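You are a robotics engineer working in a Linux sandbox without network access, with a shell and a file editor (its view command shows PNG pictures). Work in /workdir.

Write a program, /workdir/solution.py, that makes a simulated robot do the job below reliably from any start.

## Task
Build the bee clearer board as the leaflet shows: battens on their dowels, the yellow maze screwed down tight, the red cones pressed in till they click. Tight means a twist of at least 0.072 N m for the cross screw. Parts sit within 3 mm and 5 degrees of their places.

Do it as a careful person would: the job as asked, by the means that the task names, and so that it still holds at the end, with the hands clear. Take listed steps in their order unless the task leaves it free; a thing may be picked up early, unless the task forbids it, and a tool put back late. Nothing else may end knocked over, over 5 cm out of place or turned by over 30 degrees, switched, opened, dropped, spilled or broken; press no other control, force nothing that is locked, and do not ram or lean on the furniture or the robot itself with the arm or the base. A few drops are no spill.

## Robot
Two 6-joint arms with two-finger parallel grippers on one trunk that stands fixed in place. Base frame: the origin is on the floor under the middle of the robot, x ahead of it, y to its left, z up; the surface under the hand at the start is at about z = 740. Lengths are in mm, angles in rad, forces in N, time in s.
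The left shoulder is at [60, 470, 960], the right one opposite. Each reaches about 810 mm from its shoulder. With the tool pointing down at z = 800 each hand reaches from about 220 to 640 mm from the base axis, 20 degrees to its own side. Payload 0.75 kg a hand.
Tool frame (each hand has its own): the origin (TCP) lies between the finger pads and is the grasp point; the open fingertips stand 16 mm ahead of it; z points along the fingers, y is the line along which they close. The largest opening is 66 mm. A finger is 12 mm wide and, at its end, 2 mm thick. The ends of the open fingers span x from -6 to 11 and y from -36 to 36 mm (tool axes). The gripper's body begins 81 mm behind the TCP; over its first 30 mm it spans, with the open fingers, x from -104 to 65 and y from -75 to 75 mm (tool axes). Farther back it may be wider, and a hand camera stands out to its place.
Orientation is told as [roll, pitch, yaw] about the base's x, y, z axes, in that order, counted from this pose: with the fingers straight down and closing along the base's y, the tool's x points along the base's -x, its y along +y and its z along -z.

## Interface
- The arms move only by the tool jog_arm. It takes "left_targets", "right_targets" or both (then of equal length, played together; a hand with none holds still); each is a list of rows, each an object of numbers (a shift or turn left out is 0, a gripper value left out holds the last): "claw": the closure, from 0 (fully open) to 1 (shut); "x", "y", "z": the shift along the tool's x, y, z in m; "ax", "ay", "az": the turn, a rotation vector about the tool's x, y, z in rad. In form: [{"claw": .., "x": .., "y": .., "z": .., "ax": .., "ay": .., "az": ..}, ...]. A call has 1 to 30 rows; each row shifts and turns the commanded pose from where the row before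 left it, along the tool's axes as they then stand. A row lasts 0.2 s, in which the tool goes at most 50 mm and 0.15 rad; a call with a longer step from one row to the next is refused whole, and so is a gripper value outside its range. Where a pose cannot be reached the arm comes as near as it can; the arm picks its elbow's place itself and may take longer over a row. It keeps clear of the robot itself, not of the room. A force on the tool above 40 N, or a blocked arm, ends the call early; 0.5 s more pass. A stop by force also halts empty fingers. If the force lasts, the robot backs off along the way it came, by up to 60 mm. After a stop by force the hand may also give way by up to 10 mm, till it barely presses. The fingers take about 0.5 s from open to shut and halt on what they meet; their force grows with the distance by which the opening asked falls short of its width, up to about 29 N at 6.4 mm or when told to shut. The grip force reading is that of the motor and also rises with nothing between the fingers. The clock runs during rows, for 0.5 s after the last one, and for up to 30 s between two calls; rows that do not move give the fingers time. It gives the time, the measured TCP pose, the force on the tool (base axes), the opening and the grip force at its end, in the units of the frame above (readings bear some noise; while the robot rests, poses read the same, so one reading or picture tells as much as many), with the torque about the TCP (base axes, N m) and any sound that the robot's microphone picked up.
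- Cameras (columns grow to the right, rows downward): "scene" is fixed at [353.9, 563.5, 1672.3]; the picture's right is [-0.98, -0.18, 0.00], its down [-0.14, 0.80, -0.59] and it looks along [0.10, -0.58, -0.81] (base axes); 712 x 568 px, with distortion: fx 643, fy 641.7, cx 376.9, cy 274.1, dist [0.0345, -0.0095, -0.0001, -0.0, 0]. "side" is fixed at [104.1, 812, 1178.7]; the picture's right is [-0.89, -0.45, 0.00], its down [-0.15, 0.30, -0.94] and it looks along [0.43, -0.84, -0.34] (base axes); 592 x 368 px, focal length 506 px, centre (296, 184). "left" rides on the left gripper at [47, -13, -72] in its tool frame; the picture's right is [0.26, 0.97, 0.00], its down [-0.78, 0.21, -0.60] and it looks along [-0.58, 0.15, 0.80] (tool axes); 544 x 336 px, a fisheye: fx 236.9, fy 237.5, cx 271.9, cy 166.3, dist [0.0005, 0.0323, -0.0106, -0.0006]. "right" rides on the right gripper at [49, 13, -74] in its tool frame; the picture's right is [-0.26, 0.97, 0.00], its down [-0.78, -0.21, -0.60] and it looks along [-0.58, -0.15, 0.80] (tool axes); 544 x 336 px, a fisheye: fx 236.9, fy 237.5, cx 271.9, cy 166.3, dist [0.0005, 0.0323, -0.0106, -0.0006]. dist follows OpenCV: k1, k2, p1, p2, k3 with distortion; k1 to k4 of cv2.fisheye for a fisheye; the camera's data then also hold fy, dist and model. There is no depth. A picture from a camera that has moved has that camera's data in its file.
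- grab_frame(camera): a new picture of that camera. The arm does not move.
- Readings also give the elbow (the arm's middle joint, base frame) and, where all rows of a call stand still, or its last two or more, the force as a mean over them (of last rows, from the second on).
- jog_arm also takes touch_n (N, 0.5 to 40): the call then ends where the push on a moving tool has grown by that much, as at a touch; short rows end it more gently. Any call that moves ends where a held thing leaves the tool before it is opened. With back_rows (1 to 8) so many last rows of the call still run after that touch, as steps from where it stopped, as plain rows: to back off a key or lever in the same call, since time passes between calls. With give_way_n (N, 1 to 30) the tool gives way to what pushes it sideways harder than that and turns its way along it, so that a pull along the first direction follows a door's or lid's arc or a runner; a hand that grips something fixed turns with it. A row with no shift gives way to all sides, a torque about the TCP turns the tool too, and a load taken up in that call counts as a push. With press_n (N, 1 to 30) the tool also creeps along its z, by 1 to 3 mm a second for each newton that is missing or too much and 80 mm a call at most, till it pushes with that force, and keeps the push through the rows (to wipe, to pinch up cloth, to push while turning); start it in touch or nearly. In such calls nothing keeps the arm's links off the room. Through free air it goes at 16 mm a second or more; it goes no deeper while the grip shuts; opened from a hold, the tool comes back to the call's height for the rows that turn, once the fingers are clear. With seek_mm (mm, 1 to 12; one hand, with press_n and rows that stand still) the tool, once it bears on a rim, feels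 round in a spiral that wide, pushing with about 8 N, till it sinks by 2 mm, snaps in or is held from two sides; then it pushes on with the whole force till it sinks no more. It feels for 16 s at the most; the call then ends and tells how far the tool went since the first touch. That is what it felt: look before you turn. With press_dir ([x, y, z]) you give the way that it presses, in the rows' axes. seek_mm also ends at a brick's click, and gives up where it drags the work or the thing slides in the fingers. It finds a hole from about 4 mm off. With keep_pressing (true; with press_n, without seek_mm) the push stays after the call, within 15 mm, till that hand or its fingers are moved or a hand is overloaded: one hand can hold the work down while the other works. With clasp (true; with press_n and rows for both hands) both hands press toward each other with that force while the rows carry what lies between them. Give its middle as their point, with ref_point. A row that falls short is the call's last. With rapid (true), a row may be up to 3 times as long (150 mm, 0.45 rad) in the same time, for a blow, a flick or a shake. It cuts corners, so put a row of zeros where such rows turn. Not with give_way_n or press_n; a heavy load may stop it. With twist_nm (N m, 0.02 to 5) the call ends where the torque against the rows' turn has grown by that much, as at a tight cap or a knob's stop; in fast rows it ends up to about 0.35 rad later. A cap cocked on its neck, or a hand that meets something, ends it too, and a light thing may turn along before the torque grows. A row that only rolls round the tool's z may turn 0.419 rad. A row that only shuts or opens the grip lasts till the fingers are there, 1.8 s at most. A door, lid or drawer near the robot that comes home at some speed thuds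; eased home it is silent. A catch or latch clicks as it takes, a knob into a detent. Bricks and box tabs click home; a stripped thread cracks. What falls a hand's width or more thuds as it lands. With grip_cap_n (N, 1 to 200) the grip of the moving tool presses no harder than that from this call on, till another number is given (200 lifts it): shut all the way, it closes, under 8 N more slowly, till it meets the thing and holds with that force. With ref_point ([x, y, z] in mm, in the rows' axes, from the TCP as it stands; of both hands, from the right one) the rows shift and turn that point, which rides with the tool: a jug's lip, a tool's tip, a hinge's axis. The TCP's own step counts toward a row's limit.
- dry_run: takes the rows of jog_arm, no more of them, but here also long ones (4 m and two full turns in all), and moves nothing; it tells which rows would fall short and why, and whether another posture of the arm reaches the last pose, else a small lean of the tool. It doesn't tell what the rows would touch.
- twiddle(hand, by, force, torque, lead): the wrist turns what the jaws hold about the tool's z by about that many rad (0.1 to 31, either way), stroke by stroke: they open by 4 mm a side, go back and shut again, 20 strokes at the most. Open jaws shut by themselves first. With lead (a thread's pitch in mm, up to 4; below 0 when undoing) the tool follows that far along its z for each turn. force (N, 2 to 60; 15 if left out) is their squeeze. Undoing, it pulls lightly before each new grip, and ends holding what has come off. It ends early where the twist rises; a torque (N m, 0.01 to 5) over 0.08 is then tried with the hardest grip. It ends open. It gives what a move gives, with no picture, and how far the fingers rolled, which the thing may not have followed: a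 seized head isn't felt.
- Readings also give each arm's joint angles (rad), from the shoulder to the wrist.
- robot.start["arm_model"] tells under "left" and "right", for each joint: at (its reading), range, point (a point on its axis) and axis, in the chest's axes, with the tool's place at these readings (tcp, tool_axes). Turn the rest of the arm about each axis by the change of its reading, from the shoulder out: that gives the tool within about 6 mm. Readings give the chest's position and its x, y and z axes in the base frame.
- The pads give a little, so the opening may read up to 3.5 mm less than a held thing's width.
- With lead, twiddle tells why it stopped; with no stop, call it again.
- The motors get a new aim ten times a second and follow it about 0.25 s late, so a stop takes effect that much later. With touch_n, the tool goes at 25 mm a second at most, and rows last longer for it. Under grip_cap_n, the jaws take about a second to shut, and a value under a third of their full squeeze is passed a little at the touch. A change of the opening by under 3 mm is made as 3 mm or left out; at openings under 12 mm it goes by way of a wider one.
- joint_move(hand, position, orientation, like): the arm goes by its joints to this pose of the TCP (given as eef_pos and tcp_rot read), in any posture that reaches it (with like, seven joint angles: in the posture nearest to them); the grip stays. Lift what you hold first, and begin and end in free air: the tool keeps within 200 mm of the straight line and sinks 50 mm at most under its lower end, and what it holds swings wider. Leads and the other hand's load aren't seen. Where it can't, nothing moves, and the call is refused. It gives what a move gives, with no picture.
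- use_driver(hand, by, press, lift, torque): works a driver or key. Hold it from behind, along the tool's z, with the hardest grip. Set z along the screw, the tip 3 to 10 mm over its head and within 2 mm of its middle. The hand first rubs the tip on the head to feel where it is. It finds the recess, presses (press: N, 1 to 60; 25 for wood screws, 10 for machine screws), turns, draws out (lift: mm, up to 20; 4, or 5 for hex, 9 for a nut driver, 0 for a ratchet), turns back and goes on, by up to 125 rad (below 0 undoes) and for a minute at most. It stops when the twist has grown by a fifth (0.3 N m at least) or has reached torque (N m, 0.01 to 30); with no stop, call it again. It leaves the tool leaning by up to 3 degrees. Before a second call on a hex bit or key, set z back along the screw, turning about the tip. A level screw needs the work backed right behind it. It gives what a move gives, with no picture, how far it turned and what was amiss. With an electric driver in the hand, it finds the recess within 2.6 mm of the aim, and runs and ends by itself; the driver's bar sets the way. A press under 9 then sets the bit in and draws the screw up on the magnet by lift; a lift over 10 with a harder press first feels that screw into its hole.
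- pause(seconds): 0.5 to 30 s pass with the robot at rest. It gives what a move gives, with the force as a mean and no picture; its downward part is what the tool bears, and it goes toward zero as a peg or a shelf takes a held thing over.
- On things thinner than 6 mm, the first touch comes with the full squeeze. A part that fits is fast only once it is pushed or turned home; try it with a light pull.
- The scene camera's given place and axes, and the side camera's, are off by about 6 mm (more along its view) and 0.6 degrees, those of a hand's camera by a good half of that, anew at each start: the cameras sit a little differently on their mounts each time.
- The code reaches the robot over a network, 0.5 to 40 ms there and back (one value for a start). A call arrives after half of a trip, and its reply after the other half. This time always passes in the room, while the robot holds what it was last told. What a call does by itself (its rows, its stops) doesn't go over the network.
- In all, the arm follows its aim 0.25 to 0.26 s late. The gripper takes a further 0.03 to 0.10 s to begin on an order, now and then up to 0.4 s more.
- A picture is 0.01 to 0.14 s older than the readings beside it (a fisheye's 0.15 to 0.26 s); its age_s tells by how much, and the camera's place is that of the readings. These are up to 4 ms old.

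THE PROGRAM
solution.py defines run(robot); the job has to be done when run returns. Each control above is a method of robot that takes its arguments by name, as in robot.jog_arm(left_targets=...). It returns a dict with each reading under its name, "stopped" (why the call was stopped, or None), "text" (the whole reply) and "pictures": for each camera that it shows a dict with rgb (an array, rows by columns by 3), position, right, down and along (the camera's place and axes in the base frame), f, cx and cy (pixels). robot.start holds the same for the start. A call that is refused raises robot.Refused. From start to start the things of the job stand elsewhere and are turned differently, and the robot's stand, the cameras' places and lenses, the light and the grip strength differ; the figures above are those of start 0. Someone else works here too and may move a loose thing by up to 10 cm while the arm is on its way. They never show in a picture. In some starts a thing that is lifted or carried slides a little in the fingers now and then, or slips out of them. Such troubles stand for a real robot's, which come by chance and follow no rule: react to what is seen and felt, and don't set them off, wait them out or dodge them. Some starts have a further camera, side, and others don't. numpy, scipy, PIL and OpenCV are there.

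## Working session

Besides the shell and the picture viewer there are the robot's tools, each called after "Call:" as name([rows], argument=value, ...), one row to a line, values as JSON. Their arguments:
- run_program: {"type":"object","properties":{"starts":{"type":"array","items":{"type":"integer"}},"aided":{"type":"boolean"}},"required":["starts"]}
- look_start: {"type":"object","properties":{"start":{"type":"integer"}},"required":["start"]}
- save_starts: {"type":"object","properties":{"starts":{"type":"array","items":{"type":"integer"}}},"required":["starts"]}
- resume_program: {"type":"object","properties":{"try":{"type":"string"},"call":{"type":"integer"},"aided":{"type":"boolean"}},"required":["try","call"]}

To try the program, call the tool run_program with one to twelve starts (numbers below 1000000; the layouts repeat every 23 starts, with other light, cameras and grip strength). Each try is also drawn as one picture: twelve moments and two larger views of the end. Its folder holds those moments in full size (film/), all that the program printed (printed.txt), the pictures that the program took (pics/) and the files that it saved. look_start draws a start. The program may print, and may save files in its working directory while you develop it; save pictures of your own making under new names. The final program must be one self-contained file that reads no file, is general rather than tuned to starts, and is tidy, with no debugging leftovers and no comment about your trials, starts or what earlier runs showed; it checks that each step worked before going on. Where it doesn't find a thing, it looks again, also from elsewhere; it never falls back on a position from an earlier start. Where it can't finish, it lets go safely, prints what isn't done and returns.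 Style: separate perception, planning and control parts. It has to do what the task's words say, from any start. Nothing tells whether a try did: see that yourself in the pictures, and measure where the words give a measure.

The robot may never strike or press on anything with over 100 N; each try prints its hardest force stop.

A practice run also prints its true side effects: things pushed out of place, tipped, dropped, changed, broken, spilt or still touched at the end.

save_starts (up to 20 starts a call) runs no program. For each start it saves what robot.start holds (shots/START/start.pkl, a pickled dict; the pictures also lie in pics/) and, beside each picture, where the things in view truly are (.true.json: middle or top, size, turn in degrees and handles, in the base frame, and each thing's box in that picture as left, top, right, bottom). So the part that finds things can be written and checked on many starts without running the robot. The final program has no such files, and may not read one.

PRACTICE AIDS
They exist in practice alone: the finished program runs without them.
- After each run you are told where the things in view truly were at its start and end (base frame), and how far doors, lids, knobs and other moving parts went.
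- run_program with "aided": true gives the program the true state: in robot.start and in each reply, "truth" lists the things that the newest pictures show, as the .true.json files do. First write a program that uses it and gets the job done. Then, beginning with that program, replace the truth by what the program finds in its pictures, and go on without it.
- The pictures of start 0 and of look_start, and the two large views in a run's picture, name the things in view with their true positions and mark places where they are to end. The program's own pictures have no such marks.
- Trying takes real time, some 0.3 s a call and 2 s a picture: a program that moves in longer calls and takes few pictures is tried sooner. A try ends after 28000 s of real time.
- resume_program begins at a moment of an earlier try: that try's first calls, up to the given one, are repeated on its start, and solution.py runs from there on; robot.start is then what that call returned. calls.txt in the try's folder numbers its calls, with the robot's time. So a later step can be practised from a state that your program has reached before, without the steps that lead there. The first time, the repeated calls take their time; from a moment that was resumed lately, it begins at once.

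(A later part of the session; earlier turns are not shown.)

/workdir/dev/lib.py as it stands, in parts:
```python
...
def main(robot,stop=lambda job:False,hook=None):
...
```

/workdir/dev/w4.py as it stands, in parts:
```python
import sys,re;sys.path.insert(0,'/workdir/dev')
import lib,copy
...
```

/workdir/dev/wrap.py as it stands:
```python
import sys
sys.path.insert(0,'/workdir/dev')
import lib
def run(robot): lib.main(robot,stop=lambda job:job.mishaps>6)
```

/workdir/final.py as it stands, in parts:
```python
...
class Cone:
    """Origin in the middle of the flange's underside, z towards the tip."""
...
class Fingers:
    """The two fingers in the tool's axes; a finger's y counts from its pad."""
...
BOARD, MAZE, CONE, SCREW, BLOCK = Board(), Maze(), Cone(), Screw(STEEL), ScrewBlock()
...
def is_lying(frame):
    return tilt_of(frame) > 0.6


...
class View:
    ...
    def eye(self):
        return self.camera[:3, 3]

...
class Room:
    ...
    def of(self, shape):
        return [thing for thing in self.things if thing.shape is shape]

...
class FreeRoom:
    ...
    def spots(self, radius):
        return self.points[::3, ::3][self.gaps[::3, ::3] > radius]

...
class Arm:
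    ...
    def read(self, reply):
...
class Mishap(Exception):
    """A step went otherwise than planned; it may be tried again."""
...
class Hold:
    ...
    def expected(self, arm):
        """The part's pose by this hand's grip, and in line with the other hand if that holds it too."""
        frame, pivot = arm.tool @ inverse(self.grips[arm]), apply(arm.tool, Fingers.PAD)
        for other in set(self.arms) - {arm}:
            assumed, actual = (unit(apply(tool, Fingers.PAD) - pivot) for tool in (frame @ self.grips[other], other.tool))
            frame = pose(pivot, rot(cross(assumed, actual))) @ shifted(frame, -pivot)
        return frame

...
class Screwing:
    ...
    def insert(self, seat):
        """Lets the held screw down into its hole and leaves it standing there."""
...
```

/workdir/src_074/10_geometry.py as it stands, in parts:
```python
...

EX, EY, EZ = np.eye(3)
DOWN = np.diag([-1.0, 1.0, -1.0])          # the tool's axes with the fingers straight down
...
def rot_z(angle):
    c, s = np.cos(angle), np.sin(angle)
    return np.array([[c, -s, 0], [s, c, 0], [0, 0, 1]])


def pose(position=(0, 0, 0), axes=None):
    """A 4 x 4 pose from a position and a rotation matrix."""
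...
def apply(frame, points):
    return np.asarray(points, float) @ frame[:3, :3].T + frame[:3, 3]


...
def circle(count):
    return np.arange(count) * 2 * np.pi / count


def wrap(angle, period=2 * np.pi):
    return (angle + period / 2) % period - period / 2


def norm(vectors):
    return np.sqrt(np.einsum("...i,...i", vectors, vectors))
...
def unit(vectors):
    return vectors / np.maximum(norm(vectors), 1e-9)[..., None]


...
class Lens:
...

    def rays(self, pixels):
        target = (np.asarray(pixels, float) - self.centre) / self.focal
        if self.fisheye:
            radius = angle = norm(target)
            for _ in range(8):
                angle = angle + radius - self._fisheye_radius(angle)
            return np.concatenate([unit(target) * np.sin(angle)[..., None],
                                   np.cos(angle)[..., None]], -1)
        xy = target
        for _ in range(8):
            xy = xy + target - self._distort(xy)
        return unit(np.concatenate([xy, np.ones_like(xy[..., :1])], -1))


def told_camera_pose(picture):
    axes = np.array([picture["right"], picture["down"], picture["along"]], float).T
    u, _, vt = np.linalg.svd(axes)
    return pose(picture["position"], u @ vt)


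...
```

```bash
cd /workdir && cat src/50_plan.py
```

```text
# ======================================================================================
# Planning: free room and reach
# ======================================================================================

def box_points(low, high, step):
    """Points on a box's faces."""
    axes = [np.linspace(a, b, int(np.ceil((b - a) / step)) + 1) for a, b in zip(low, high)]
    points = np.stack(np.meshgrid(*axes), -1).reshape(-1, 3)
    return points[(np.isclose(points, low) | np.isclose(points, high)).any(1)]


@functools.cache
def outline_points(shape):
    return np.concatenate([box_points(low, high, 12) for low, high in shape.blocks])


@functools.cache
def hand_points(opening):
    """Points on the hand in the tool's axes, and the room that each of them wants to spare."""
    fingers = np.concatenate(Fingers(opening).hulls(12)[:2] + Fingers(opening).hulls(2)[2:])
    body = np.concatenate([box_points((-32, -75, -111), (32, 75, -81), 18),
                           box_points((-104, -26, -140), (-32, 26, -81), 18),
                           box_points((32, -28, -96), (65, 28, -60), 15),
                           box_points((-40, -40, -240), (40, 40, -111), 40)])
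    return np.concatenate([fingers, body]), np.r_[np.zeros(len(fingers)), np.full(len(body), 6.0)]


class Room:
    """The table top and all that stands on it or next to it."""

    WALL_GAP = 20.0

    def __init__(self):
        self.things = []
        self.front, self.right = 0.0, -1000.0       # the table's edges
        self.trunk = Part(Lump(((-400, -700, 0), (188, 700, 838))), pose())

    def of(self, shape):
        return [thing for thing in self.things if thing.shape is shape]

    @staticmethod
    def distances(points, things):
        """How far each point is from the nearest of the things, up to 60; below 0 inside one."""
        gaps = np.full(len(points), 60.0)
        for thing in things:
            local, blocks = apply(inverse(thing.frame), points), thing.shape.blocks
            near = np.all((local > blocks[:, 0].min(0) - 60) & (local < blocks[:, 1].max(0) + 60), 1)
            if near.any():
                beyond = np.maximum(blocks[:, None, 0] - local[near], local[near] - blocks[:, None, 1])
                distances = norm(np.maximum(beyond, 0)) + np.minimum(beyond.max(-1), 0)
                gaps[near] = np.minimum(gaps[near], distances.min(0))
        return gaps

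    def gaps(self, points, ignore=()):
        """How far each point is from the nearest thing or the wall, the table aside."""
        things = [thing for thing in self.things + [self.trunk] if thing not in ignore]
        return np.minimum(self.distances(points, things), points[:, 1] - (self.right - self.WALL_GAP))

    def hand_gap(self, tool, opening, ignore=()):
        points, spare = hand_points(round(opening))
        points = apply(tool, points)
        return (np.minimum(self.gaps(points, ignore), points[:, 2] - TABLE) - spare).min()

    def crowding(self, tool, opening, ignore):
        """The cost of the hand's nearness to things; a light brush is allowed."""
        gap = self.hand_gap(tool, opening, ignore)
        if gap < -3:
            return np.inf
        beside = self.hand_gap(raised(tool, 4), opening, ignore) if gap < 6 else gap
        return max(2.5 - gap, 0) ** 2 / 2 + max(6 - beside, 0) ** 2 / 12

    def on_table(self, points, margin):
        return np.all(points[..., :2] > (self.front + margin, self.right + margin), -1)


class FreeRoom:
    """How much room there is for a part round each point of the table and of the board's top."""

    CELL = 6.0

    def __init__(self, room, board, part, reserved=()):
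        self.corner = np.array([room.front, room.right])
        axes = [np.arange(low, high, self.CELL) for low, high in zip(self.corner, (720, 560))]
        self.points = np.stack(np.meshgrid(*axes, [TABLE], indexing="ij"), -1)[:, :, 0].copy()
        points = self.points.reshape(-1, 3)
        local = apply(inverse(board.frame), points)[:, :2]
        beyond = np.abs(local) - Board.HALF
        outside = norm(np.maximum(beyond, 0)) + np.minimum(beyond.max(1), 0)
        points[outside < 0, 2] += Board.THICK
        others = [thing for thing in room.things if thing not in (part, board)] + list(reserved)
        self.gaps = np.min([np.abs(outside), room.distances(points + 3 * EZ, others),
                            (points[:, :2] - self.corner - (15, 45)).min(1), BOARD.gaps_to_marks(local)],
                           0).reshape(self.points.shape[:2])

    def spots(self, radius):
        return self.points[::3, ::3][self.gaps[::3, ::3] > radius]

    def beds(self, shape):
        """Poses in which a part could lie with room for the fingers round it."""
        if shape in (CONE, SCREW):
            lying = lying_cone if shape is CONE else lying_screw
            return np.array([lying(spot, heading) for spot in self.spots(38) for heading in circle(12)])
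        length, width, _ = shape.blocks[:, 1].max(0)
        spots, beds = self.spots(width + 14), []
        for yaw in circle(24):
            middle_line = spots[:, None] + np.linspace(-1, 1, 13)[:, None] * (length - width / 2) * rot_z(yaw)[:, 0]
            cells = np.moveaxis((middle_line[..., :2] - self.corner) / self.CELL, -1, 0)
            gaps = ndimage.map_coordinates(self.gaps, cells, order=1).min(1)
            beds += [pose(spot, rot_z(yaw)) for spot in spots[gaps > 24]]
        return np.array(beds)


def strain(arm, tools):
    """How ill tool poses suit an arm; infinite for those out of its reach."""
    q, span = arm.model.postures(tools)
    swivel, bend, roll = np.abs(q[..., 3]), q[..., 4], np.abs(q[..., 5])
    excess = np.stack([(span - 553) / 20, (290 - span) / 30, (q[..., 1] - 1.07) / 0.05, (0.6 - bend) / 0.17,
                       (bend - 1.7) / 0.17, (swivel - 0.4) / 0.8, (roll - 2.2) / 0.28], -1)
    return np.where(excess.max(-1) > 2.15, np.inf, np.square(np.maximum(excess, 0)).sum(-1))


def looking_at(arm, point, distance, turn=0.0, slant=0.0):
    """An easy tool pose from which the hand's camera sees the point, at least so much aslant, or None."""
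    outward, sight = rot_z(heading_of(point - arm.shoulder)), unit(np.array([-0.45, 0, 0.9]))
    axes = np.array([outward @ rot_y(-lean) @ rot_z(turn) @ DOWN for lean in deg(np.arange(-20, 50, 5))])
    tools = np.array([pose(point - own @ ((48, 0, -74) + distance * sight), own) for own in axes])
    costs = strain(arm, tools) + 4 * (1 + tools[:, 2, 2])
    costs[(tools[:, 2, 3] < TABLE + 70) | (axes[:, 2] @ sight < -np.cos(slant))] = np.inf
    return tools[costs.argmin()] if np.isfinite(costs.min()) else None


def route(arm, goal, room, load):
    """Joint angles that lead to the goal, with the shoulder lifted on the way as far as is needed."""
    ignore = [] if load is None else [load]

    def gap(q):
        tool = arm.model.tool(q)
        hand = room.hand_gap(tool, arm.opening, ignore)
        if load is None:
            return hand
        points = apply(tool @ load.local, outline_points(load.shape))
        return min(hand, room.gaps(points, ignore).min(), points[:, 2].min() - TABLE)

    steps = 3 + int(np.abs(goal - arm.q) @ (600, 600, 500, 200, 200, 150) / 35)
    wanted = min(15, gap(arm.q) - 2, gap(goal) - 2) if steps < 6 else 15
    best = (-np.inf, None)
    for lift in (0, 0.03, 0.06, 0.1, 0.15, 0.22, 0.3):
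        ends = np.array([arm.q, goal]) - lift * np.eye(6)[1]
        least = min(map(gap, np.linspace(*ends, steps)))
        best = max(best, (least - 20 * lift, lift))
        if least >= wanted:
            break
    return [goal] if best[1] == 0 else [*(np.array([arm.q, goal]) - best[1] * np.eye(6)[1]), goal]


# ======================================================================================
# Planning: grips and moves
# ======================================================================================

Grip = collections.namedtuple("Grip", "tool opening cost")        # the tool in the part's axes
Move = collections.namedtuple("Move", "cost grips target")        # grips by arm


def fingertips_at(point, axes):
    """The tool pose at which the fingertips' lowest corner is level with the point."""
    corner = 5.5 * abs(axes[2, 0]) * EZ
    return pose(point + corner - axes @ (Fingers.PAD_MIDDLE, 0, Fingers.TIP), axes)


def batten_grips(batten, insets=(44,)):
    """Grips across a batten, with the camera over the nearer end."""
    return [Grip(fingertips_at(rot_z(turn) @ (inset - batten.half, 0, 3.5), tool_axes(turn, deg(lean))),
                 opening, ((lean - 10) / 18) ** 2 + abs(inset - insets[0]) / 40 + (32 - opening) / 6)
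            for turn in (0, np.pi) for lean in range(-30, 51, 10) for inset in insets
            for opening in (32, 26)]


def maze_grips():
    return [Grip(fingertips_at(np.array([x, 0, 2.5]), tool_axes(turn, deg(lean))), 65,
                 (lean / 18) ** 2 + abs(x) / 20)
            for turn in (0, np.pi) for lean in range(-30, 41, 10) for x in (0, -10, 10)]


def screw_grips():
    return [Grip(fingertips_at(-0.8 * EZ, tool_axes(turn, deg(lean))), 20, (lean / 18) ** 2)
            for turn in circle(24) for lean in range(0, 46, 4)]


def lying_screw_grip(turn, lean, roll=0.0, cost=0.0):
    """A grip on the head. With turn 0 the camera is on the tip's side."""
    axes, opening = rot(roll * EX) @ tool_axes(turn, lean), 15
    point = np.array([1.5 + 3.9 * axes[0, 2], 0, 0.5 + opening / 2 * abs(axes[2, 1])])
    return Grip(inverse(lying_screw(np.zeros(3), 0)) @ fingertips_at(point, axes), opening, cost)


def standing_cone_grips():
    """Grips from above that bring the fingertips down on the flange."""
    return [Grip(fingertips_at((Cone.FLANGE + 1.0) * EZ, tool_axes(turn, deg(lean))), 44, (lean / 8) ** 2)
            for turn in circle(24) for lean in range(0, 21, 4)]


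def lying_cone_grip(turn, lean, roll=0.0, cost=0.0):
    """A grip on the band. With turn pi the camera is on the tip's side."""
    axes = rot_z(roll) @ rot_y(-Cone.LYING_TILT) @ tool_axes(turn, lean)
    return Grip(pose(Cone.BAND * EZ - axes @ Fingers.PAD, axes), 46, cost)


def carrying_grips(shape):
    """Grips for a cone or a screw that is to stay lying."""
    grip = lying_cone_grip if shape is CONE else lying_screw_grip
    return [grip(turn, deg(lean), deg(roll), (lean / 25) ** 2 + (roll / 12) ** 2)
            for turn in (0, np.pi) for lean in range(-40, 51, 10) for roll in range(-30, 31, 10)]


def righting_cone_grips():
    """Grips from the tip's side, so that the cone can be swung upright."""
    return [lying_cone_grip(np.pi, deg(50)), lying_cone_grip(0, deg(-40), cost=1.0)]


def hooking(arm, frame, x, side, turn):
    """The easiest pose at which the shut fingers stand behind a side of a long part."""
    leans = deg(np.arange(10, 48, 2))
    points = apply(frame, np.array([(x, side * (22 + 12 * np.tan(lean)), 2.5) for lean in leans]))
    tools = np.array([fingertips_at(point, rot_z(heading_of(point - arm.shoulder)) @ rot_y(-lean) @ tool_axes(turn))
                      for point, lean in zip(points, leans)])
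    return tools[np.argmin(strain(arm, tools) + 4 * leans)]


def teetering_cone(point, heading, tilt):
    """A cone on its collar's rim, from where it falls upright."""
    axes = rot_z(heading) @ rot_y(tilt)
    return pose(point + Cone.COLLAR * axes[:, 2] + 12.4 * np.sin(tilt) * EZ, axes)


def at_rest(shape, frame):
    """The pose that a part comes to rest in; a teetering cone falls upright."""
    if shape is not CONE or is_lying(frame):
        return frame
    rim = apply(frame, -Cone.COLLAR * EZ)
    return pose(rim + (Cone.COLLAR - 12.4 * np.sin(tilt_of(frame))) * EZ)


def grips_for(shape, frame):
    if shape in (CONE, SCREW):
        return carrying_grips(shape) if is_lying(frame) else standing_cone_grips() if shape is CONE else screw_grips()
    return batten_grips(SHORT, (98, 72, 44)) if shape is SHORT else maze_grips()


def seating_grips(shape, frame):
    """The grips that take a part from a pose to its seat; a lying screw is swung upright on the way."""
    if shape is SCREW and is_lying(frame):
        return [lying_screw_grip(0, deg(lean)) for lean in (-40, -37)]
    return grips_for(shape, frame)


def grip_strains(arm, frames, grips):
    """For each pose of a part and each grip, how ill it suits the arm."""
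    tools = np.array([grip.tool for grip in grips])
    return strain(arm, np.array(frames)[:, None] @ tools) + [grip.cost for grip in grips]


def upright_strain(arms, points):
    """How ill it suits the better arm to reach the points from straight above."""
    return np.min([strain(arm, np.array([fingertips_at(point, tool_axes(heading_of(point - arm.shoulder)))
                                         for point in points])) for arm in arms], 0)


def cheapest(moves):
    return min((move for move in moves if move is not None), key=lambda move: move.cost, default=None)


class Planner:
    """Chooses grips, resting places and the board's working place."""

    EASY = 7.0

    def __init__(self, arms, room, board):
        self.arms, self.room, self.board = arms, room, board

    def move(self, part, grips, targets, extra=0.0, start=None, accept=None, arms=None):
        """The easiest way for an arm to take the part to one of the targets, or None.

        Extra adds a cost to each target; accept may turn a target down; start replaces the part's pose.
        """
        arms, targets = arms or self.arms, np.array(targets)
        start = part.frame if start is None else start
        if not len(targets):
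            return None
        costs = np.full((len(arms), len(grips), len(targets)), np.inf)
        for a, arm in enumerate(arms):
            taking = grip_strains(arm, [start], grips)[0]
            for g in np.argsort(taking)[:min(np.isfinite(taking).sum(), 60)]:
                taking[g] += self.room.crowding(start @ grips[g].tool, grips[g].opening, [part])
                if np.isfinite(taking[g]):
                    costs[a, g] = taking[g] + strain(arm, targets @ grips[g].tool) + extra
        best, accepted, weighed = Move(np.inf, None, None), {}, 0
        for a, g, t in zip(*np.unravel_index(np.argsort(costs, axis=None), costs.shape)):
            if costs[a, g, t] >= best.cost - 0.2 or weighed > 400 or len(accepted) > 60:
                break
            if accepted.get(t, True):
                weighed += 1
                cost = costs[a, g, t] + self.room.crowding(targets[t] @ grips[g].tool, grips[g].opening, [part])
                if cost < best.cost and t not in accepted:
                    accepted[t] = accept is None or accept(targets[t])
                if cost < best.cost and accepted[t]:
                    best = Move(cost, {arms[a]: grips[g]}, targets[t])
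        return best if best.grips else None

    def two_handed(self, batten, target, extra=0.0):
        """The move that takes a long batten to a target by both ends, or None."""
        cost, grips = extra, {}
        for arm in self.arms:
            side = np.sign(arm.shoulder[1] * batten.frame[1, 0])
            own = [grip for grip in batten_grips(LONG, (44, 28, 70, 110)) if grip.tool[0, 3] * side > 0]
            move = self.move(batten, own, [target], arms=[arm])
            if move is None:
                return None
            cost, grips = cost + move.cost, grips | move.grips
        return Move(cost, grips, target)

    def ride(self, batten):
        """A move that lays a long batten on the board, by both ends or else by its middle, or None."""
        def crowded(frame):
            return self.room.gaps(apply(frame, outline_points(LONG)), [batten, self.board]).min() < 5

        places = [pose((x, y, 0)) for x in (0, 35, -35, 70, 105) for y in (45, 55)]
        frames = [self.board.frame @ place for place in places]
        extras = [abs(place[0, 3]) / 25 + 50 * crowded(frame) for place, frame in zip(places, frames)]
        return cheapest([self.two_handed(batten, frame, extra) for frame, extra in zip(frames, extras)]
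                        + [self.move(batten, batten_grips(LONG, (LONG.half,)), frames, np.add(extras, 14))])

    def raking(self, part):
        """A stroke of the shut fingers that hooks the far side of a long part and swings that end nearer.

        Gives the arm and its tool's poses, or None.
        """
        half, outline = part.shape.blocks[:, 1, 0].max(), outline_points(part.shape)
        best = (np.inf, None)
        for arm, end, swing in itertools.product(self.arms, (1, -1), deg([50, 35, 20])):
            far = np.sign(part.frame[:3, 1] @ (part.frame[:3, 3] - arm.shoulder))
            pivot = -0.35 * half * end * EX
            frames = [part.frame @ pose(pivot, rot_z(-end * far * angle)) @ pose(-pivot)
                      for angle in np.linspace(0, swing, 5)]
            if any(self.room.gaps(apply(frame, outline), [part] + self.room.of(BLOCK)).min() < 0 for frame in frames[1:]):
                continue
            afterwards = grip_strains(arm, frames[-1:], grips_for(part.shape, part.frame)).min()
            for turn in deg([0, 30, -30, 90, -90]):
                tools = np.array([hooking(arm, frame, end * (half - 18), far, turn) for frame in frames])
                cost = strain(arm, tools).max() + min(afterwards, 20) + 1 / swing + abs(turn)
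                if cost < best[0]:
                    cost += max(self.room.crowding(tool, 0, [part]) for tool in tools)
                    best = min(best, (cost, (arm, tools)), key=lambda pair: pair[0])
        note("rake", best[0])  # DEV
        return best[1]

    def fitting(self, part, slot, start=None):
        """The move that takes a part straight to its slot, or None."""
        targets = self.board.frame @ slot.seats @ pose(Screw.STANDING * EZ * (part.shape is SCREW))
        if part.shape is LONG:
            return self.two_handed(part, targets[0])
        return self.move(part, seating_grips(part.shape, part.frame), targets, start=start)

    def _fitting_strain(self, slot, frames):
        """Roughly how hard it is to take a part from each of these poses to its slot."""
        grips, costs = seating_grips(slot.shape, frames[0]), []
        for arm in self.arms:
            seating = grip_strains(arm, self.board.frame @ slot.seats, grips).min(0)
            easy = np.argsort(seating)[:16]
            costs.append((grip_strains(arm, frames, [grips[g] for g in easy]) + seating[easy]).min(1))
        return np.min(costs, 0)

    def _nearby(self, part, frames, costs, count):
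        """The cheapest of the poses and their costs, the way there included."""
        costs = costs + norm(frames[:, :3, 3] - part.frame[:3, 3]) / 150
        best = np.argsort(costs)[:min(count, np.isfinite(costs).sum())]
        return frames[best], costs[best]

    def relay(self, part, slot):
        """A move to a place from which the part can be fitted, or None."""
        if part.shape is LONG:
            return None if part.carrier is self.board else self.ride(part)
        free = FreeRoom(self.room, self.board, part)
        beds = free.beds(part.shape) if part.shape is not CONE else np.array(
            [pose(spot + Cone.COLLAR * EZ, rot_z(yaw)) for spot in free.spots(28) for yaw in circle(6)])
        if not len(beds):
            return None

        def can_be_fitted(bed):
            then = self.fitting(part, slot, bed)
            return then is not None and then.cost < self.EASY * (2 if part.shape is SCREW else 1)

        beds, costs = self._nearby(part, beds, self._fitting_strain(slot, beds), 900)
        return self.move(part, grips_for(part.shape, part.frame), beds, costs, accept=can_be_fitted)

    def righting(self, cone, slot, reserved=()):
        """The next move for a lying cone: upright, best within the slot's reach, or to where that can be done."""
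        free = FreeRoom(self.room, self.board, cone, reserved)
        spots = free.spots(28)
        if not len(spots):
            return None
        standing = np.array([pose(spot + Cone.COLLAR * EZ) for spot in spots])
        onward = upright_strain(self.arms, spots)
        if slot is not None:
            onward = np.minimum(onward + 3, self._fitting_strain(slot, standing))

        def swing(start):
            extra = onward + norm(spots - start[:3, 3]) / 150
            best = np.argsort(extra)[:20]
            targets = [teetering_cone(spot, heading, deg(16)) for spot in spots[best] for heading in circle(18)]
            return self.move(cone, righting_cone_grips(), targets, np.repeat(extra[best], 18), start)

        def can_be_righted(bed):
            then = swing(bed)
            return then is not None and then.cost < onward.min() + 6

        direct, beds = swing(cone.frame), free.beds(CONE)
        if not len(beds) or direct is not None and direct.cost < onward.min() + 7:
            return direct
        ease = np.min([grip_strains(arm, beds, righting_cone_grips()).min(1) for arm in self.arms], 0)
        beds, costs = self._nearby(cone, beds, ease, 600)
        return self.move(cone, carrying_grips(CONE), beds, costs, accept=can_be_righted) or direct

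    def clearing(self, part, reserved):
        """A move that takes a part out of reserved room, or None."""
        move = self.righting(part, None, reserved) if part.shape is CONE and is_lying(part.frame) else None
        free = FreeRoom(self.room, self.board, part, reserved)
        beds = free.beds(part.shape) if is_lying(part.frame) or part.shape is not CONE else np.array(
            [pose(spot + Cone.COLLAR * EZ, rot_z(yaw)) for spot in free.spots(28) for yaw in circle(6)])
        if move is not None or not len(beds):
            return move
        return self.move(part, grips_for(part.shape, part.frame), *self._nearby(part, beds, 0.0, 900))

    def board_way(self, place):
        """The room that the board and the fingers on it need on the way to a place."""
        twist = twist_between(self.board.frame, place)
        middles = [0] + [batten.local[0, 3] for batten in self.room.of(LONG) if batten.carrier is self.board]
        outline = Lump(((min(middles) - 270, -115, -9), (max(middles) + 270, 128, 40)))
        return [Part(outline, nudged(self.board.frame, share * twist)) for share in np.linspace(0, 1, 7)]

    def intruders(self, way):
        """The things on the table that stand in a way."""
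        def intrudes(thing):
            points = apply(thing.frame, outline_points(thing.shape))
            return self.room.distances(points, way).min() < min(self.room.distances(points, way[:1]).min() - 2, 0)

        return [thing for thing in self.room.things if self.board not in (thing, thing.carrier) and intrudes(thing)]

    def working_place(self):
        """Where the board is to lie so that the arms reach all of it."""
        places = np.array([flat_pose(x, y, TABLE + Board.THICK, np.pi / 2)
                           for x in self.room.front + np.arange(97, 200, 12) for y in np.arange(-200, 30, 12)])
        costs = norm(places[:, :3, 3] - self.board.frame[:3, 3]) / 250
        screws = [screw.frame[:3, 3] for screw in self.room.of(SCREW)]
        fetcher = min(self.arms, key=lambda arm: sum(norm(screw - arm.shoulder) for screw in screws))
        for slot in SLOTS:
            seats = places @ slot.seats[0]
            if slot.shape is LONG:
                for arm in self.arms:
                    own = [grip for grip in batten_grips(LONG) if grip.tool[0, 3] * arm.shoulder[1] > 0]
                    costs += grip_strains(arm, seats, own).min(1)
            elif slot.shape in (SCREW, CONE):
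                costs += upright_strain(self.arms, seats[:, :3, 3]) * (2 if slot.shape is SCREW else 1)
            if slot.shape is SCREW:
                costs += grip_strains(fetcher, seats, screw_grips()).min(1)
        least, best = np.inf, self.board.frame
        for index in np.argsort(costs):
            if costs[index] >= least:
                break
            inside = [thing.shape for thing in self.intruders(self.board_way(places[index]))]
            cost = costs[index] + sum(1.5 if shape in (SHORT, MAZE, CONE) else 50 for shape in inside
                                      if shape is not LONG)
            if cost < least:
                least, best = cost, places[index]
        note("place", best[:2, 3], least)  # DEV
        return best
```

```bash
cd /workdir && cat src/60_control.py src/75_screws.py; cat dev/build.py
```

```text
# ======================================================================================
# Control: moving the soft arms
# ======================================================================================

class Arm:
    """One arm's readings, its last command, and how far its joints lag behind a command.

    Friction leaves each joint some play round the middle of its lag. A command therefore leads
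    the wanted angle by that middle, and by the play in the direction of travel.
    """

    PLAY = np.array([0.0052, 0.0128, 0.006, 0.002, 0.0015, 0.0055])
    STIFFNESS = np.array([300, 300, 200, 45, 45, 20]) * 1000.0
    LEAST_STEP = np.array([0.003, 0.003, 0.003, 0.0008, 0.0008, 0.003])

    def __init__(self, hand, start):
        self.hand = hand
        self.kinematics = Kinematics(start["arm_model"][hand], np.array(start["chest position"]))
        self.model, self.shoulder = ArmModel(self.kinematics), self.kinematics.shoulder
        self.read(start)
        self.rest_here()

    def rest_here(self):
        """Notes that the command is the measured pose, as it is at first and after a stop."""
        self.aim, self.lag, self.usual_lag = self.q, np.zeros(6), np.zeros(6)

    def read(self, reply):
        weights = np.array([10, 10, 10, 3000, 3000, 3000])
        q = self.kinematics.joints(reply[self.hand + "_joint angles"])
        miss = weights * twist_between(self.kinematics.forward(q), told_tool_pose(reply, self.hand))
        jacobian = weights[:, None] * self.kinematics.jacobian(q)
        self.q = q + np.linalg.solve(jacobian.T @ jacobian + 3000 ** 2 * np.eye(6), jacobian.T @ miss)
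        self.opening = reply[self.hand + "_gripper_width"]
        self.force = np.array(reply[self.hand + "_force"])

    @property
    def tool(self):
        return self.model.tool(self.q)

    frame = tool                            # as the carrier of a part

    def commands_for(self, path):
        """The aims that make the joints follow a path, and their last directions of travel."""
        aims, heading, turning_point = [], np.zeros(6), self.q
        for q in path:
            moves = np.abs(q - turning_point) > 0.0007
            heading = np.where(moves, np.sign(q - turning_point), heading)
            turning_point = np.where(moves, q, turning_point)
            aims.append(q + self.lag + heading * self.PLAY)
        return aims, heading

    def rows_for(self, aims):
        """The rows that take the command through these aims."""
        poses = [self.kinematics.forward(aim) for aim in [self.aim] + aims]
        steps = [inverse(a) @ b for a, b in zip(poses, poses[1:])]
        return [{name: float(value) for name, value in zip(("x", "y", "z", "ax", "ay", "az"), row)}
                for row in np.round([np.r_[step[:3, 3] / 1000, rotvec(step[:3, :3])] for step in steps], 10)]

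    def learn_lag(self, before, heading):
        """Learns from a move through free air that began at the angles before."""
        moved, far = (self.q - before) * heading > 0.0004, np.abs(self.q - before).max() > 0.1
        lag = self.aim - self.q - heading * self.PLAY
        self.lag = self.lag + np.abs(heading) * np.where(moved & ~far, 0.5, 0.7) * (lag - self.lag)
        self.usual_lag = self.usual_lag + moved * (0.5 if far else 0.2) * (lag - self.usual_lag)

    def pressing(self, q, force):
        """The angles to ask for, so that the tool stays at q and pushes with this force."""
        return q + self.kinematics.jacobian(q)[:3].T @ force / self.STIFFNESS

    def misses(self, goal, points):
        """How far points that ride on the tool are from where the goal has them."""
        return apply(goal, points) - apply(self.tool, points)

    def correction(self, goal, points):
        """The angles that mend a small miss; its last part is left to the finer wrist."""
        tool = self.tool
        weights = np.vstack([np.diag([1, 1, 0.6]) @ carried(tool[:3, 3], point)[:3] / np.sqrt(len(points))
                             for point in apply(tool, points)] + [np.eye(6)[3:] * [[50], [50], [100]]])
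        miss = weights @ twist_between(tool, goal)
        jacobian = weights @ self.kinematics.jacobian(self.q + self.model.errors[:6])
        used = np.ones(6, bool)
        for least in (self.LEAST_STEP * [1, 1, 1, 0, 0, 0], self.LEAST_STEP, None):
            step, part = np.zeros(6), jacobian[:, used]
            step[used] = np.linalg.solve(part.T @ part + 30 * np.eye(used.sum()), part.T @ miss)
            if least is not None:
                used &= np.abs(step) >= least
        return self.q + step

    def joints_for(self, tool):
        q = self.model.joints_for(tool)
        if q is None:
            raise Mishap(f"the {self.hand} arm cannot reach {tool[:3, 3].round()}")
        return q


class Mishap(Exception):
    """A step went otherwise than planned; it may be tried again."""


class Rig:
    """Moves the arms, alone or together, and takes their pictures."""

    ROW_SHIFT, ROW_TURN, ROWS = 36.0, 0.11, 30

    def __init__(self, robot):
        self.robot = robot
        self.arms = {hand: Arm(hand, robot.start) for hand in HANDS}
        self.fixed_cameras = [camera for camera in robot.start["pictures"] if camera not in HANDS]
        self.reply, self.clicked = robot.start, False

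    def call(self, control, **arguments):
        try:
            self.reply = getattr(self.robot, control)(**arguments)
        except self.robot.Refused as refusal:
            raise Mishap(f"a move was refused: {refusal}") from refusal
        for arm in self.arms.values():
            arm.read(self.reply)
        self.clicked |= bool(re.search("heard: .*(snap|click)", self.reply["text"]))
        for sound in re.findall("heard: .*", self.reply["text"]): note("HEARD", sound)  # DEV
        return self.reply

    def send(self, aims, openings=(), **options):
        """Leads commands through aims; openings are pairs (row, mm). Returns why that was stopped, or None."""
        for first in range(0, len(next(iter(aims.values()))), self.ROWS):
            chunks = {arm: own[first:first + self.ROWS] for arm, own in aims.items()}
            targets = {arm.hand + "_targets": arm.rows_for(chunk) for arm, chunk in chunks.items()}
            for rows, (index, opening) in itertools.product(targets.values(), openings):
                if first <= index < first + self.ROWS:
                    rows[index - first]["claw"] = 1 - opening / Fingers.WIDEST
            reply = self.call("jog_arm", **targets, **options)
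            stopped = reply["stopped"] or "".join(re.findall(".*out of reach.*", reply["text"]))
            for arm, chunk in chunks.items():
                arm.aim = chunk[-1]
                if stopped:
                    arm.rest_here()
            if stopped:
                return stopped
        return None

    def follow(self, paths, free=True, opening=None, **options):
        """Leads arms along joint paths of equal length; free says that nothing is in the way."""
        before, headings, aims = {arm: arm.q for arm in paths}, {}, {}
        for arm, path in paths.items():
            aims[arm], headings[arm] = arm.commands_for(path)
        lead_in = int(np.ceil(max(
            self._rows_needed([arm.kinematics.forward(q) for q in (arm.aim, own[0])]) / 1.2
            for arm, own in aims.items())))
        aims = {arm: list(np.linspace(arm.aim, own[0], lead_in + 1)[1:-1]) + own + own[-1:]
                for arm, own in aims.items()}
        stopped = self.send(aims, [] if opening is None else [(0, opening)], **options)
        if stopped:
            raise Mishap(stopped)
        for arm in paths if free else ():
            arm.learn_lag(before[arm], headings[arm])

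    def _fractions(self, length, speed):
        """Eased fractions of a way that is so many full rows long."""
        count = int(np.ceil(length / speed)) + (2 if length > 0.15 else 0)
        steps = np.minimum(np.minimum(np.arange(count) + 0.5, np.arange(count)[::-1] + 0.5), 2.0)
        return np.cumsum(steps) / steps.sum() if count else np.ones(1)

    def _rows_needed(self, poses):
        twists = np.array([twist_between(a, b) for a, b in zip(poses, poses[1:])])
        return len(twists) * max(norm(twists[:, :3]).max() / self.ROW_SHIFT,
                                 norm(twists[:, 3:]).max() / self.ROW_TURN)

    def _joint_paths(self, legs, speed):
        """Paths of equal length for legs (from, to) of each arm."""
        length = max(max(self._rows_needed([arm.kinematics.forward(q) for q in np.linspace(*leg, 9)]),
                         np.abs(leg[1] - leg[0]).max() / 0.2) for arm, leg in legs.items())
        fractions = self._fractions(length, speed)
        return {arm: [a + f * (b - a) for f in fractions] for arm, (a, b) in legs.items()}

    def swing(self, goals, speed=1.0, **options):
        """Moves arms by their joints to the given angles."""
        self.follow(self._joint_paths({arm: (arm.q, goal) for arm, goal in goals.items()}, speed), **options)

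    def swing_through(self, arm, stations, speed=1.0, **options):
        legs = zip([arm.q] + stations, stations)
        self.follow({arm: [q for leg in legs for q in self._joint_paths({arm: leg}, speed)[arm]]}, **options)

    def glide(self, goals, speed=1.0, **options):
        """Moves tools in straight lines to the given poses; two of them keep their distance."""
        length = max(self._rows_needed([arm.tool, goal]) for arm, goal in goals.items())
        start, end = (np.mean([tool[:3, 3] for tool in tools], 0)
                      for tools in ([arm.tool for arm in goals], goals.values()))
        paths = {}
        for arm, goal in goals.items():
            tool = arm.tool
            turn = twist_between(tool, goal)[3:]
            lever, last_lever = tool[:3, 3] - start, rot(-turn) @ (goal[:3, 3] - end)
            paths[arm] = [arm.joints_for(pose(
                start + f * (end - start) + rot(f * turn) @ (lever + f * (last_lever - lever)),
                rot(f * turn) @ tool[:3, :3])) for f in self._fractions(length, speed)]
        self.follow(paths, **options)

    def trace(self, arm, tools, rows_each=3):
        """Leads a tool that touches something through a few poses that lie close together."""
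        stations = [arm.joints_for(tool) for tool in tools]
        legs = zip([arm.q] + stations, stations)
        self.follow({arm: [q for leg in legs for q in np.linspace(*leg, rows_each + 1)[1:]]}, free=False)

    def settle(self, goals, across=0.7, height=1.2, points=None, tries=6):
        """Mends what is left of a move until points on the tools are at their goals."""
        points = points or dict.fromkeys(goals, [Fingers.TIP * EZ])
        for _ in range(tries):
            misses = {arm: arm.misses(goal, points[arm]) for arm, goal in goals.items()}
            off = [arm for arm, miss in misses.items()
                   if norm(miss[:, :2]).max() > across or abs(miss[:, 2].mean()) > height]
            if not off:
                return
            self.swing({arm: arm.correction(goals[arm], points[arm]) for arm in off})

    def set_opening(self, arms, opening, relax=True, **options):
        """Moves the fingers; relax first takes any push off the joints."""
        for arm in arms if relax else ():
            arm.lag = arm.usual_lag
        self.send({arm: [arm.q + arm.lag if relax else arm.aim] * 4 for arm in arms}, [(2, opening)], **options)

    def picture(self, camera):
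        return self.robot.grab_frame(camera=camera)["pictures"][camera]

    def look(self, arm):
        view = View(self.picture(arm.hand), arm.tool @ arm.model.mount)
        view.hide_fingers(arm.tool, arm.opening)
        return view


# ======================================================================================
# Control: setting and tightening screws
# ======================================================================================

class Screwing:
    """Sets screws into the maze and turns them home between the fingertips."""

    LONG_STROKE, SHORT_STROKE, LAST_STROKE, ROW_ROLL = 5.0, 2.4, 1.2, 0.4
    SEATING_TWIST, ASIDE = 0.04, 2.0

    def __init__(self, hands):
        self.hands, self.rig, self.sight = hands, hands.rig, hands.sight
        self.seated = self.proud = None     # of the screw that is being worked on

    def insert(self, seat):
        """Lets the held screw down into its hole and leaves it standing there."""
        hold, (arm,) = self.hands.hold, self.hands.hold.arms
        self.seated = self.hands.board.frame @ seat
        # The shiny tip shows by its colour against the plain yellow between the maze's holes.
        sight = (self._tip_at(0)[arm] @ arm.model.mount)[:3, 3] - self.seated[:3, 3]
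        aside = 5 * EZ + 10 * sight * (1, 1, 0) / sight[2] - 13.5 * np.sign(seat[0, 3]) * self.hands.board.frame[:3, 0]
        self.hands.carry(shifted(self.seated, aside + (Screw.LENGTH + 12) * EZ))
        for attempt in range(24):
            if attempt % 3 == 0:
                if self._measure(seat, aside) or attempt:
                    self._touch_off(seat)
                self.rig.glide(self._tip_at(6 * EZ))
            mouth = self._tip_at(0)
            self.hands.peck(mouth, attempt)
            if self.hands.height_over(mouth) < -1.8:
                for depth in (6, 9):
                    self.rig.glide(all_raised(mouth, -depth), free=False)
                    note("down", self.hands.height_over(mouth), arm.force)  # DEV
                self.hands.check_hold()
                if self.hands.height_over(mouth) < -5:
                    note("in", self.rig.look(arm))  # DEV
                    self.hands.release()
                    hold.part.seat, hold.part.local = seat, raised(seat, Screw.STANDING)
                    return
            self.hands.rise([arm], 5 - self.hands.height_over(mouth))
            self.hands.check_hold()
        raise Mishap("the screw does not go into its hole")

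    def _tip_at(self, offset):
        """The tool's pose that has the held screw upright, its tip so far from the hole's mouth."""
        return self.hands.hold.tools(shifted(self.seated, offset + Screw.LENGTH * EZ))

    def _measure(self, seat, aside):
        """Sees the held screw over the maze and sets it upright there. Tells whether it had slid in the fingers."""
        hold, (arm,) = self.hands.hold, self.hands.hold.arms
        first = hold.part.local
        for _ in range(3):
            self.rig.glide(self._tip_at(aside))
            self.rig.settle(self._tip_at(aside), 2.0, 2.0, tries=3)
            view = self.rig.look(arm)
            with contextlib.suppress(Mishap):
                self.seated = self.sight.screw_seat(arm, view, seat)
            self.sight.held(arm, view, hold)
            if tilt_of(hold.part.frame) < 0.12:
                break
        return norm(hold.part.local[:3, 3] - first[:3, 3]) > 1.5

    def _touch_off(self, seat):
        """Measures the held screw with its tip set lightly on the maze."""
        hold, (arm,) = self.hands.hold, self.hands.hold.arms
        gap = apply(hold.part.frame, -Screw.LENGTH * EZ)[2] - self.seated[2, 3]
        self.rig.swing({arm: arm.pressing(arm.joints_for(raised(arm.tool, -gap - 2)), -3 * EZ)}, 0.1, free=False)
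        self.hands.check_hold()
        view = self.rig.look(arm)
        with contextlib.suppress(Mishap):
            self.seated = self.sight.screw_seat(arm, view, seat)
            note("touch", apply(hold.part.frame, -Screw.LENGTH * EZ)[2] - self.seated[2, 3], arm.force)  # DEV
            self.sight.held_on_its_tip(arm, view, hold, self.seated[2, 3])
        self.hands.rise([arm], 6)

    def drive(self, screw):
        """Turns a standing screw down till it bears, and then tight."""
        arm = min(self.rig.arms.values(), key=lambda arm: upright_strain([arm], [screw.frame[:3, 3]])[0])
        self.hands.make_room_for([arm])
        self.seated, self.proud = self.hands.board.frame @ screw.seat, screw.local[2, 3] - screw.seat[2, 3]
        self.hands.travel(arm, self._over(arm, 30, self.LONG_STROKE), 32)
        # A rubbing finger twists the hand too, so a twist counts only where the thread has run its length.
        for count in range(30):
            stroke = self.LONG_STROKE if self.proud > 0.9 else self.SHORT_STROKE
            self._grip(arm, screw, max(self.proud - 1, 0.4), stroke, 0.0, look=count % 3 == 0)
            turned, bears = self._turn(arm, stroke, 0.0, twist_nm=self.SEATING_TWIST)
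            self.proud -= turned / (2 * np.pi) * Screw.PITCH
            screw.local = raised(screw.seat, max(self.proud, 0))
            if self.proud < (0.2 if bears else -0.7):
                break
        else:
            raise Mishap("the screw does not come down")
        # The pads hold more twist in a quick stroke than in a slow one.
        self.proud, tightened = 0.0, 0.0
        for count in range(14):
            self._grip(arm, screw, 0.4, self.LAST_STROKE, self.ASIDE, look=count % 2 == 0)
            tightened += self._turn(arm, self.LAST_STROKE, self.ASIDE)[0]
            if tightened > 6.5 * self.LAST_STROKE:
                return self.hands.rise([arm], self.hands.HOVER)
        raise Mishap("the fingers keep slipping off the screw")

    def _over(self, arm, height, stroke, aside=0.0):
        """The tool's pose before a stroke, with the head so far aside along the pads."""
        axes = tool_axes(heading_of(self.seated[:3, 3] - arm.shoulder) + stroke / 2)
        return pose(self.seated[:3, 3] + (Fingers.TIP + height) * EZ - aside * axes[:, 0], axes)

    def _look(self, arm, screw, stroke):
        """Sees where the screw is, and how far it has still to go."""
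        self.rig.glide({arm: raised(arm.tool, self.seated[2, 3] + Fingers.TIP + 15 - arm.tool[2, 3])}, opening=32)
        self.rig.swing({arm: arm.joints_for(self._over(arm, 15, stroke))})
        view = self.rig.look(arm)
        self.seated = self.sight.screw_seat(arm, view, screw.seat)
        seen = self.sight.standing_proud(view, screw, self.seated, max(self.proud, 0))
        note("proud", seen, self.proud)  # DEV
        if seen > self.proud + 1.3 and self.proud != 0:
            self.proud = (self.proud + seen) / 2
        self.rig.glide({arm: self._over(arm, max(self.proud, 0) + 3, stroke)}, opening=18)

    def _grip(self, arm, screw, height, stroke, aside, look):
        """Shuts the fingertips on the head, with the wrist wound back for a stroke."""
        for attempt in range(4):
            if look or attempt:
                self._look(arm, screw, stroke)
            start = self._over(arm, height - 0.4 * attempt, stroke, aside)
            turn_back = arm.joints_for(start)[5] - arm.q[5]
            if abs(turn_back) > 0.3:
                self._roll(arm, turn_back, 0.0)
            self.rig.glide({arm: start}, free=False)
            self.rig.settle({arm: start}, 0.9, 0.7, tries=3)
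            note("grip", twist_between(arm.tool, start)[:3])  # DEV
            with contextlib.suppress(Mishap):
                return self.hands.shut_on([arm], SCREW)
            self.rig.set_opening([arm], 18)
        raise Mishap("the fingers do not get hold of the screw's head")

    def _turn(self, arm, angle, aside, **options):
        """Turns the gripped head and lets go of it. Tells how far, and whether the twist ended the stroke."""
        start = arm.q[5]
        stopped = self._roll(arm, angle, aside, **options)
        turned = arm.q[5] - start if arm.opening > Screw.GRIPPED[0] else 0.0
        note("stroke", turned, arm.opening, (stopped or "")[:70])  # DEV
        self.rig.set_opening([arm], 18)
        return turned, "torque grew" in (stopped or "")

    def _roll(self, arm, angle, aside, **options):
        """Rolls the tool quickly round a line that runs so far aside of its own axis."""
        pivot = arm.kinematics.forward(arm.aim) @ pose(aside * EX)
        angles = np.linspace(0, angle, int(np.ceil(abs(angle) / self.ROW_ROLL - 1e-6)) + 1)[1:]
        aims = [arm.kinematics.postures(pivot @ pose(axes=rot_z(a)) @ pose(-aside * EX))[0] for a in angles]
        return self.rig.send({arm: aims}, **options)
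"""src/*.py -> one self-contained file"""
import glob,re,sys
out=sys.argv[1] if len(sys.argv)>1 else '/workdir/final.py'
parts=[''.join(l for l in open(f) if not l.rstrip().endswith('# DEV')).strip('\n') for f in sorted(glob.glob('/workdir/src/*.py'))]
text='\n\n\n'.join(parts)+'\n'
text=re.sub(r'\n{4,}','\n\n\n',text)
text=re.sub(r'\n\n\n( +\S)',r'\n\n\1',text)
compile(text,out,'exec')
assert not re.search(r'\b(note|checkpoint|trace_move)\(',text)
open(out,'w').write(text);print(out,text.count('\n'),'lines; longest',max(map(len,text.splitlines())))
```

```bash
cd /workdir && python - <<'EOF'
import sys
sys.path.insert(0,'/workdir/dev'); from ed import *
ed('60','''class Mishap(Exception):
    """A step went otherwise than planned; it may be tried again."""


''','')
ed('60','''class Arm:
''','''class Mishap(Exception):
    """A step went otherwise than planned; it may be tried again."""


class Arm:
''')
EOF
python dev/build.py /tmp/final.py && cat > dev/unused.py <<'EOF'
import ast,re,sys,collections
t=open(sys.argv[1]).read();tree=ast.parse(t)
uses=collections.Counter();defs=[]
for n in ast.walk(tree):
    if isinstance(n,ast.Name):
        if isinstance(n.ctx,ast.Load): uses[n.id]+=1
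    if isinstance(n,ast.Attribute):
        if isinstance(n.ctx,ast.Load): uses[n.attr]+=1
        else: defs.append(n.attr)
    if isinstance(n,(ast.FunctionDef,ast.ClassDef)): defs.append(n.name)
    if isinstance(n,(ast.Module,ast.ClassDef)):
        for s in n.body:
            if isinstance(s,ast.Assign):
                for tg in s.targets: defs+=[x.id for x in ast.walk(tg) if isinstance(x,ast.Name)]
            if isinstance(s,(ast.Import,ast.ImportFrom)): defs+=[(a.asname or a.name) for a in s.names]
print('unused:',sorted({d for d in defs if not uses[d] and not d.startswith('__')}))
for f in ast.walk(tree):
    if isinstance(f,ast.FunctionDef):
        loads={n.id for n in ast.walk(f) if isinstance(n,ast.Name) and isinstance(n.ctx,ast.Load)}
        st={n.id for n in ast.walk(f) if isinstance(n,ast.Name) and isinstance(n.ctx,ast.Store)}|{a.arg for a in f.args.args}
        u=st-loads-{'_','self'}
        if u: print(f.name,u)
        if f.end_lineno-f.lineno>38: print('long',f.name,f.end_lineno-f.lineno)
print([ (i+1,len(l)) for i,l in enumerate(t.splitlines()) if len(l)>120])
EOF
python dev/unused.py /tmp/final.py; grep -n "#" /tmp/final.py | grep -v "# ====" | cut -c1-150
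```

```text
/tmp/final.py 2870 lines; longest 122
unused: ['EY', 'rays', 'wrap']
edges {'eye'}
[(1512, 122), (2029, 122)]
21:# Geometry
25:DOWN = np.diag([-1.0, 1.0, -1.0])          # the tool's axes with the fingers straight down
231:# The parts' shapes
233:# A shape gives the edges that an eye sees as rows of (point, span, outward direction, tone) in
234:# its own axes, and blocks that tell what it hides.
235:# A tone weighs red, green and blue so that the part is higher than what lies outside the edge.
441:    STANDING = 5.0                          # how proud its head stands when the thread first bears
479:    # Convex pieces, each between two rectangles (z, least x, most x, least y, most y).
511:Slot = collections.namedtuple("Slot", "name shape seats")       # seats: alike poses in the board's axes
538:        self.seat = None                    # its place on the board, once it is fitted there
606:# Perception: fitting shapes to pictures
701:        # Samples that crowd into the same pixels must not count as independent.
789:# Perception: where the hands truly are
807:    STRAIGHT = np.arctan2(Kinematics.UPPER[0], Kinematics.UPPER[2])     # the outstretched elbow
808:    # Joint offsets, joint gains, base shift and tilt, link lengths, flange shift and turn.
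911:# Perception: finding things on the table
918:    BACK = 600.0                            # only behind this do leaflets stand
1170:# Planning: free room and reach
1203:        self.front, self.right = 0.0, -1000.0       # the table's edges
1325:# Planning: grips and moves
1328:Grip = collections.namedtuple("Grip", "tool opening cost")        # the tool in the part's axes
1329:Move = collections.namedtuple("Move", "cost grips target")        # grips by arm
1645:# Control: moving the soft arms
1687:    frame = tool                            # as the carrier of a part
1872:# Control: looking
2007:# Control: taking, carrying and fitting parts
2077:        narrow = min(grip.opening for grip in grips.values()) < 20          # such fingers would hide the part
2101:            part.ride(None)                 # no longer counted on to stand in the block
2104:        if part.shape is CONE and arm.opening > 2 * Cone.BAND_RADIUS + 2:       # on the thin flange, not on the band
2331:# Control: setting and tightening screws
2342:        self.seated = self.proud = None     # of the screw that is being worked on
2348:        # The shiny tip shows by its colour against the plain yellow between the maze's holes.
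2408:        # A rubbing finger twists the hand too, so a twist counts only where the thread has run its length.
2419:        # The pads hold more twist in a quick stroke than in a slow one.
2477:# Control: looking over the table
2486:    # Stations: a point of the board as it first lay (x mirrored for the right arm), distance and turn.
2495:        self.places = []                    # of loose things, till they are found again
2496:        self.screw_places = []              # where screws were lost
2673:# The job
```

```bash
cd /workdir && sed -n '1512p;2029p' /tmp/final.py && python - <<'EOF'
import sys
sys.path.insert(0,'/workdir/dev'); from ed import *
import re
ed('10','EX, EY, EZ = np.eye(3)','EX, EZ = np.array([1.0, 0.0, 0.0]), np.array([0.0, 0.0, 1.0])')
ed('10','''def wrap(angle, period=2 * np.pi):
    return (angle + period / 2) % period - period / 2


''','')
t=open('/workdir/src/10_geometry.py').read()
a=t.index('\n    def rays(self');b=t.index('\n\ndef told_camera_pose')
open('/workdir/dev/rays.txt','w').write(t[a:b])
open('/workdir/src/10_geometry.py','w').write(t[:a]+t[b:])
ed('50','''    def beds(self, shape):''','''    def stands(self):
        """Poses in which a cone could stand."""
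        return np.array([pose(spot + Cone.COLLAR * EZ, rot_z(yaw)) for spot in self.spots(28) for yaw in circle(6)])

    def beds(self, shape):''')
ed('50','''        beds = free.beds(part.shape) if part.shape is not CONE else np.array(
            [pose(spot + Cone.COLLAR * EZ, rot_z(yaw)) for spot in free.spots(28) for yaw in circle(6)])
''','''        beds = free.stands() if part.shape is CONE else free.beds(part.shape)
''')
ed('50','''        beds = free.beds(part.shape) if is_lying(part.frame) or part.shape is not CONE else np.array(
            [pose(spot + Cone.COLLAR * EZ, rot_z(yaw)) for spot in free.spots(28) for yaw in circle(6)])
''','''        beds = free.stands() if part.shape is CONE and not is_lying(part.frame) else free.beds(part.shape)
''')
ed('50','''        best = (np.inf, None)
        for arm, end, swing in''','''        best, ignore = (np.inf, None), [part] + self.room.of(BLOCK)
        for arm, end, swing in''')
ed('50','''[part] + self.room.of(BLOCK)).min() < 0 for frame''','''ignore).min() < 0 for frame''')
ed('70','''            assumed, actual = (unit(apply(tool, Fingers.PAD) - pivot) for tool in (frame @ self.grips[other], other.tool))
''','''            assumed, actual = (unit(apply(tool, Fingers.PAD) - pivot)
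                               for tool in (frame @ self.grips[other], other.tool))
''')
EOF
python dev/build.py /tmp/final.py; python dev/unused.py /tmp/final.py; sed -n '/^class Lens/,/^def told_camera_pose/p' /tmp/final.py | tail -14; cp -r src src_082; cat > solution.py <<'EOF'
import sys
sys.path.insert(0,'/workdir/dev')
import lib
def run(robot): lib.main(robot,stop=lambda job:job.mishaps>9)
EOF
cp solution.py dev/wrap.py; python -c "
import sys; sys.path.insert(0,'dev'); import lib"
```

```text
            if any(self.room.gaps(apply(frame, outline), [part] + self.room.of(BLOCK)).min() < 0 for frame in frames[1:]):
            assumed, actual = (unit(apply(tool, Fingers.PAD) - pivot) for tool in (frame @ self.grips[other], other.tool))
/tmp/final.py 2856 lines; longest 120
unused: []
edges {'eye'}
[]
        return np.stack([x * radial + 2 * k[2] * x * y + k[3] * (r2 + 2 * x * x),
                         y * radial + k[2] * (r2 + 2 * y * y) + 2 * k[3] * x * y], -1)

    def project(self, points):
        if self.fisheye:
            off_axis = np.maximum(norm(points[..., :2]), 1e-9)
            angle = np.minimum(np.arctan2(off_axis, points[..., 2]), 1.5)
            xy = points[..., :2] * (self._fisheye_radius(angle) / off_axis)[..., None]
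        else:
            xy = self._distort(points[..., :2] / np.maximum(points[..., 2:], 1.0))
        return xy * self.focal + self.centre


def told_camera_pose(picture):
```

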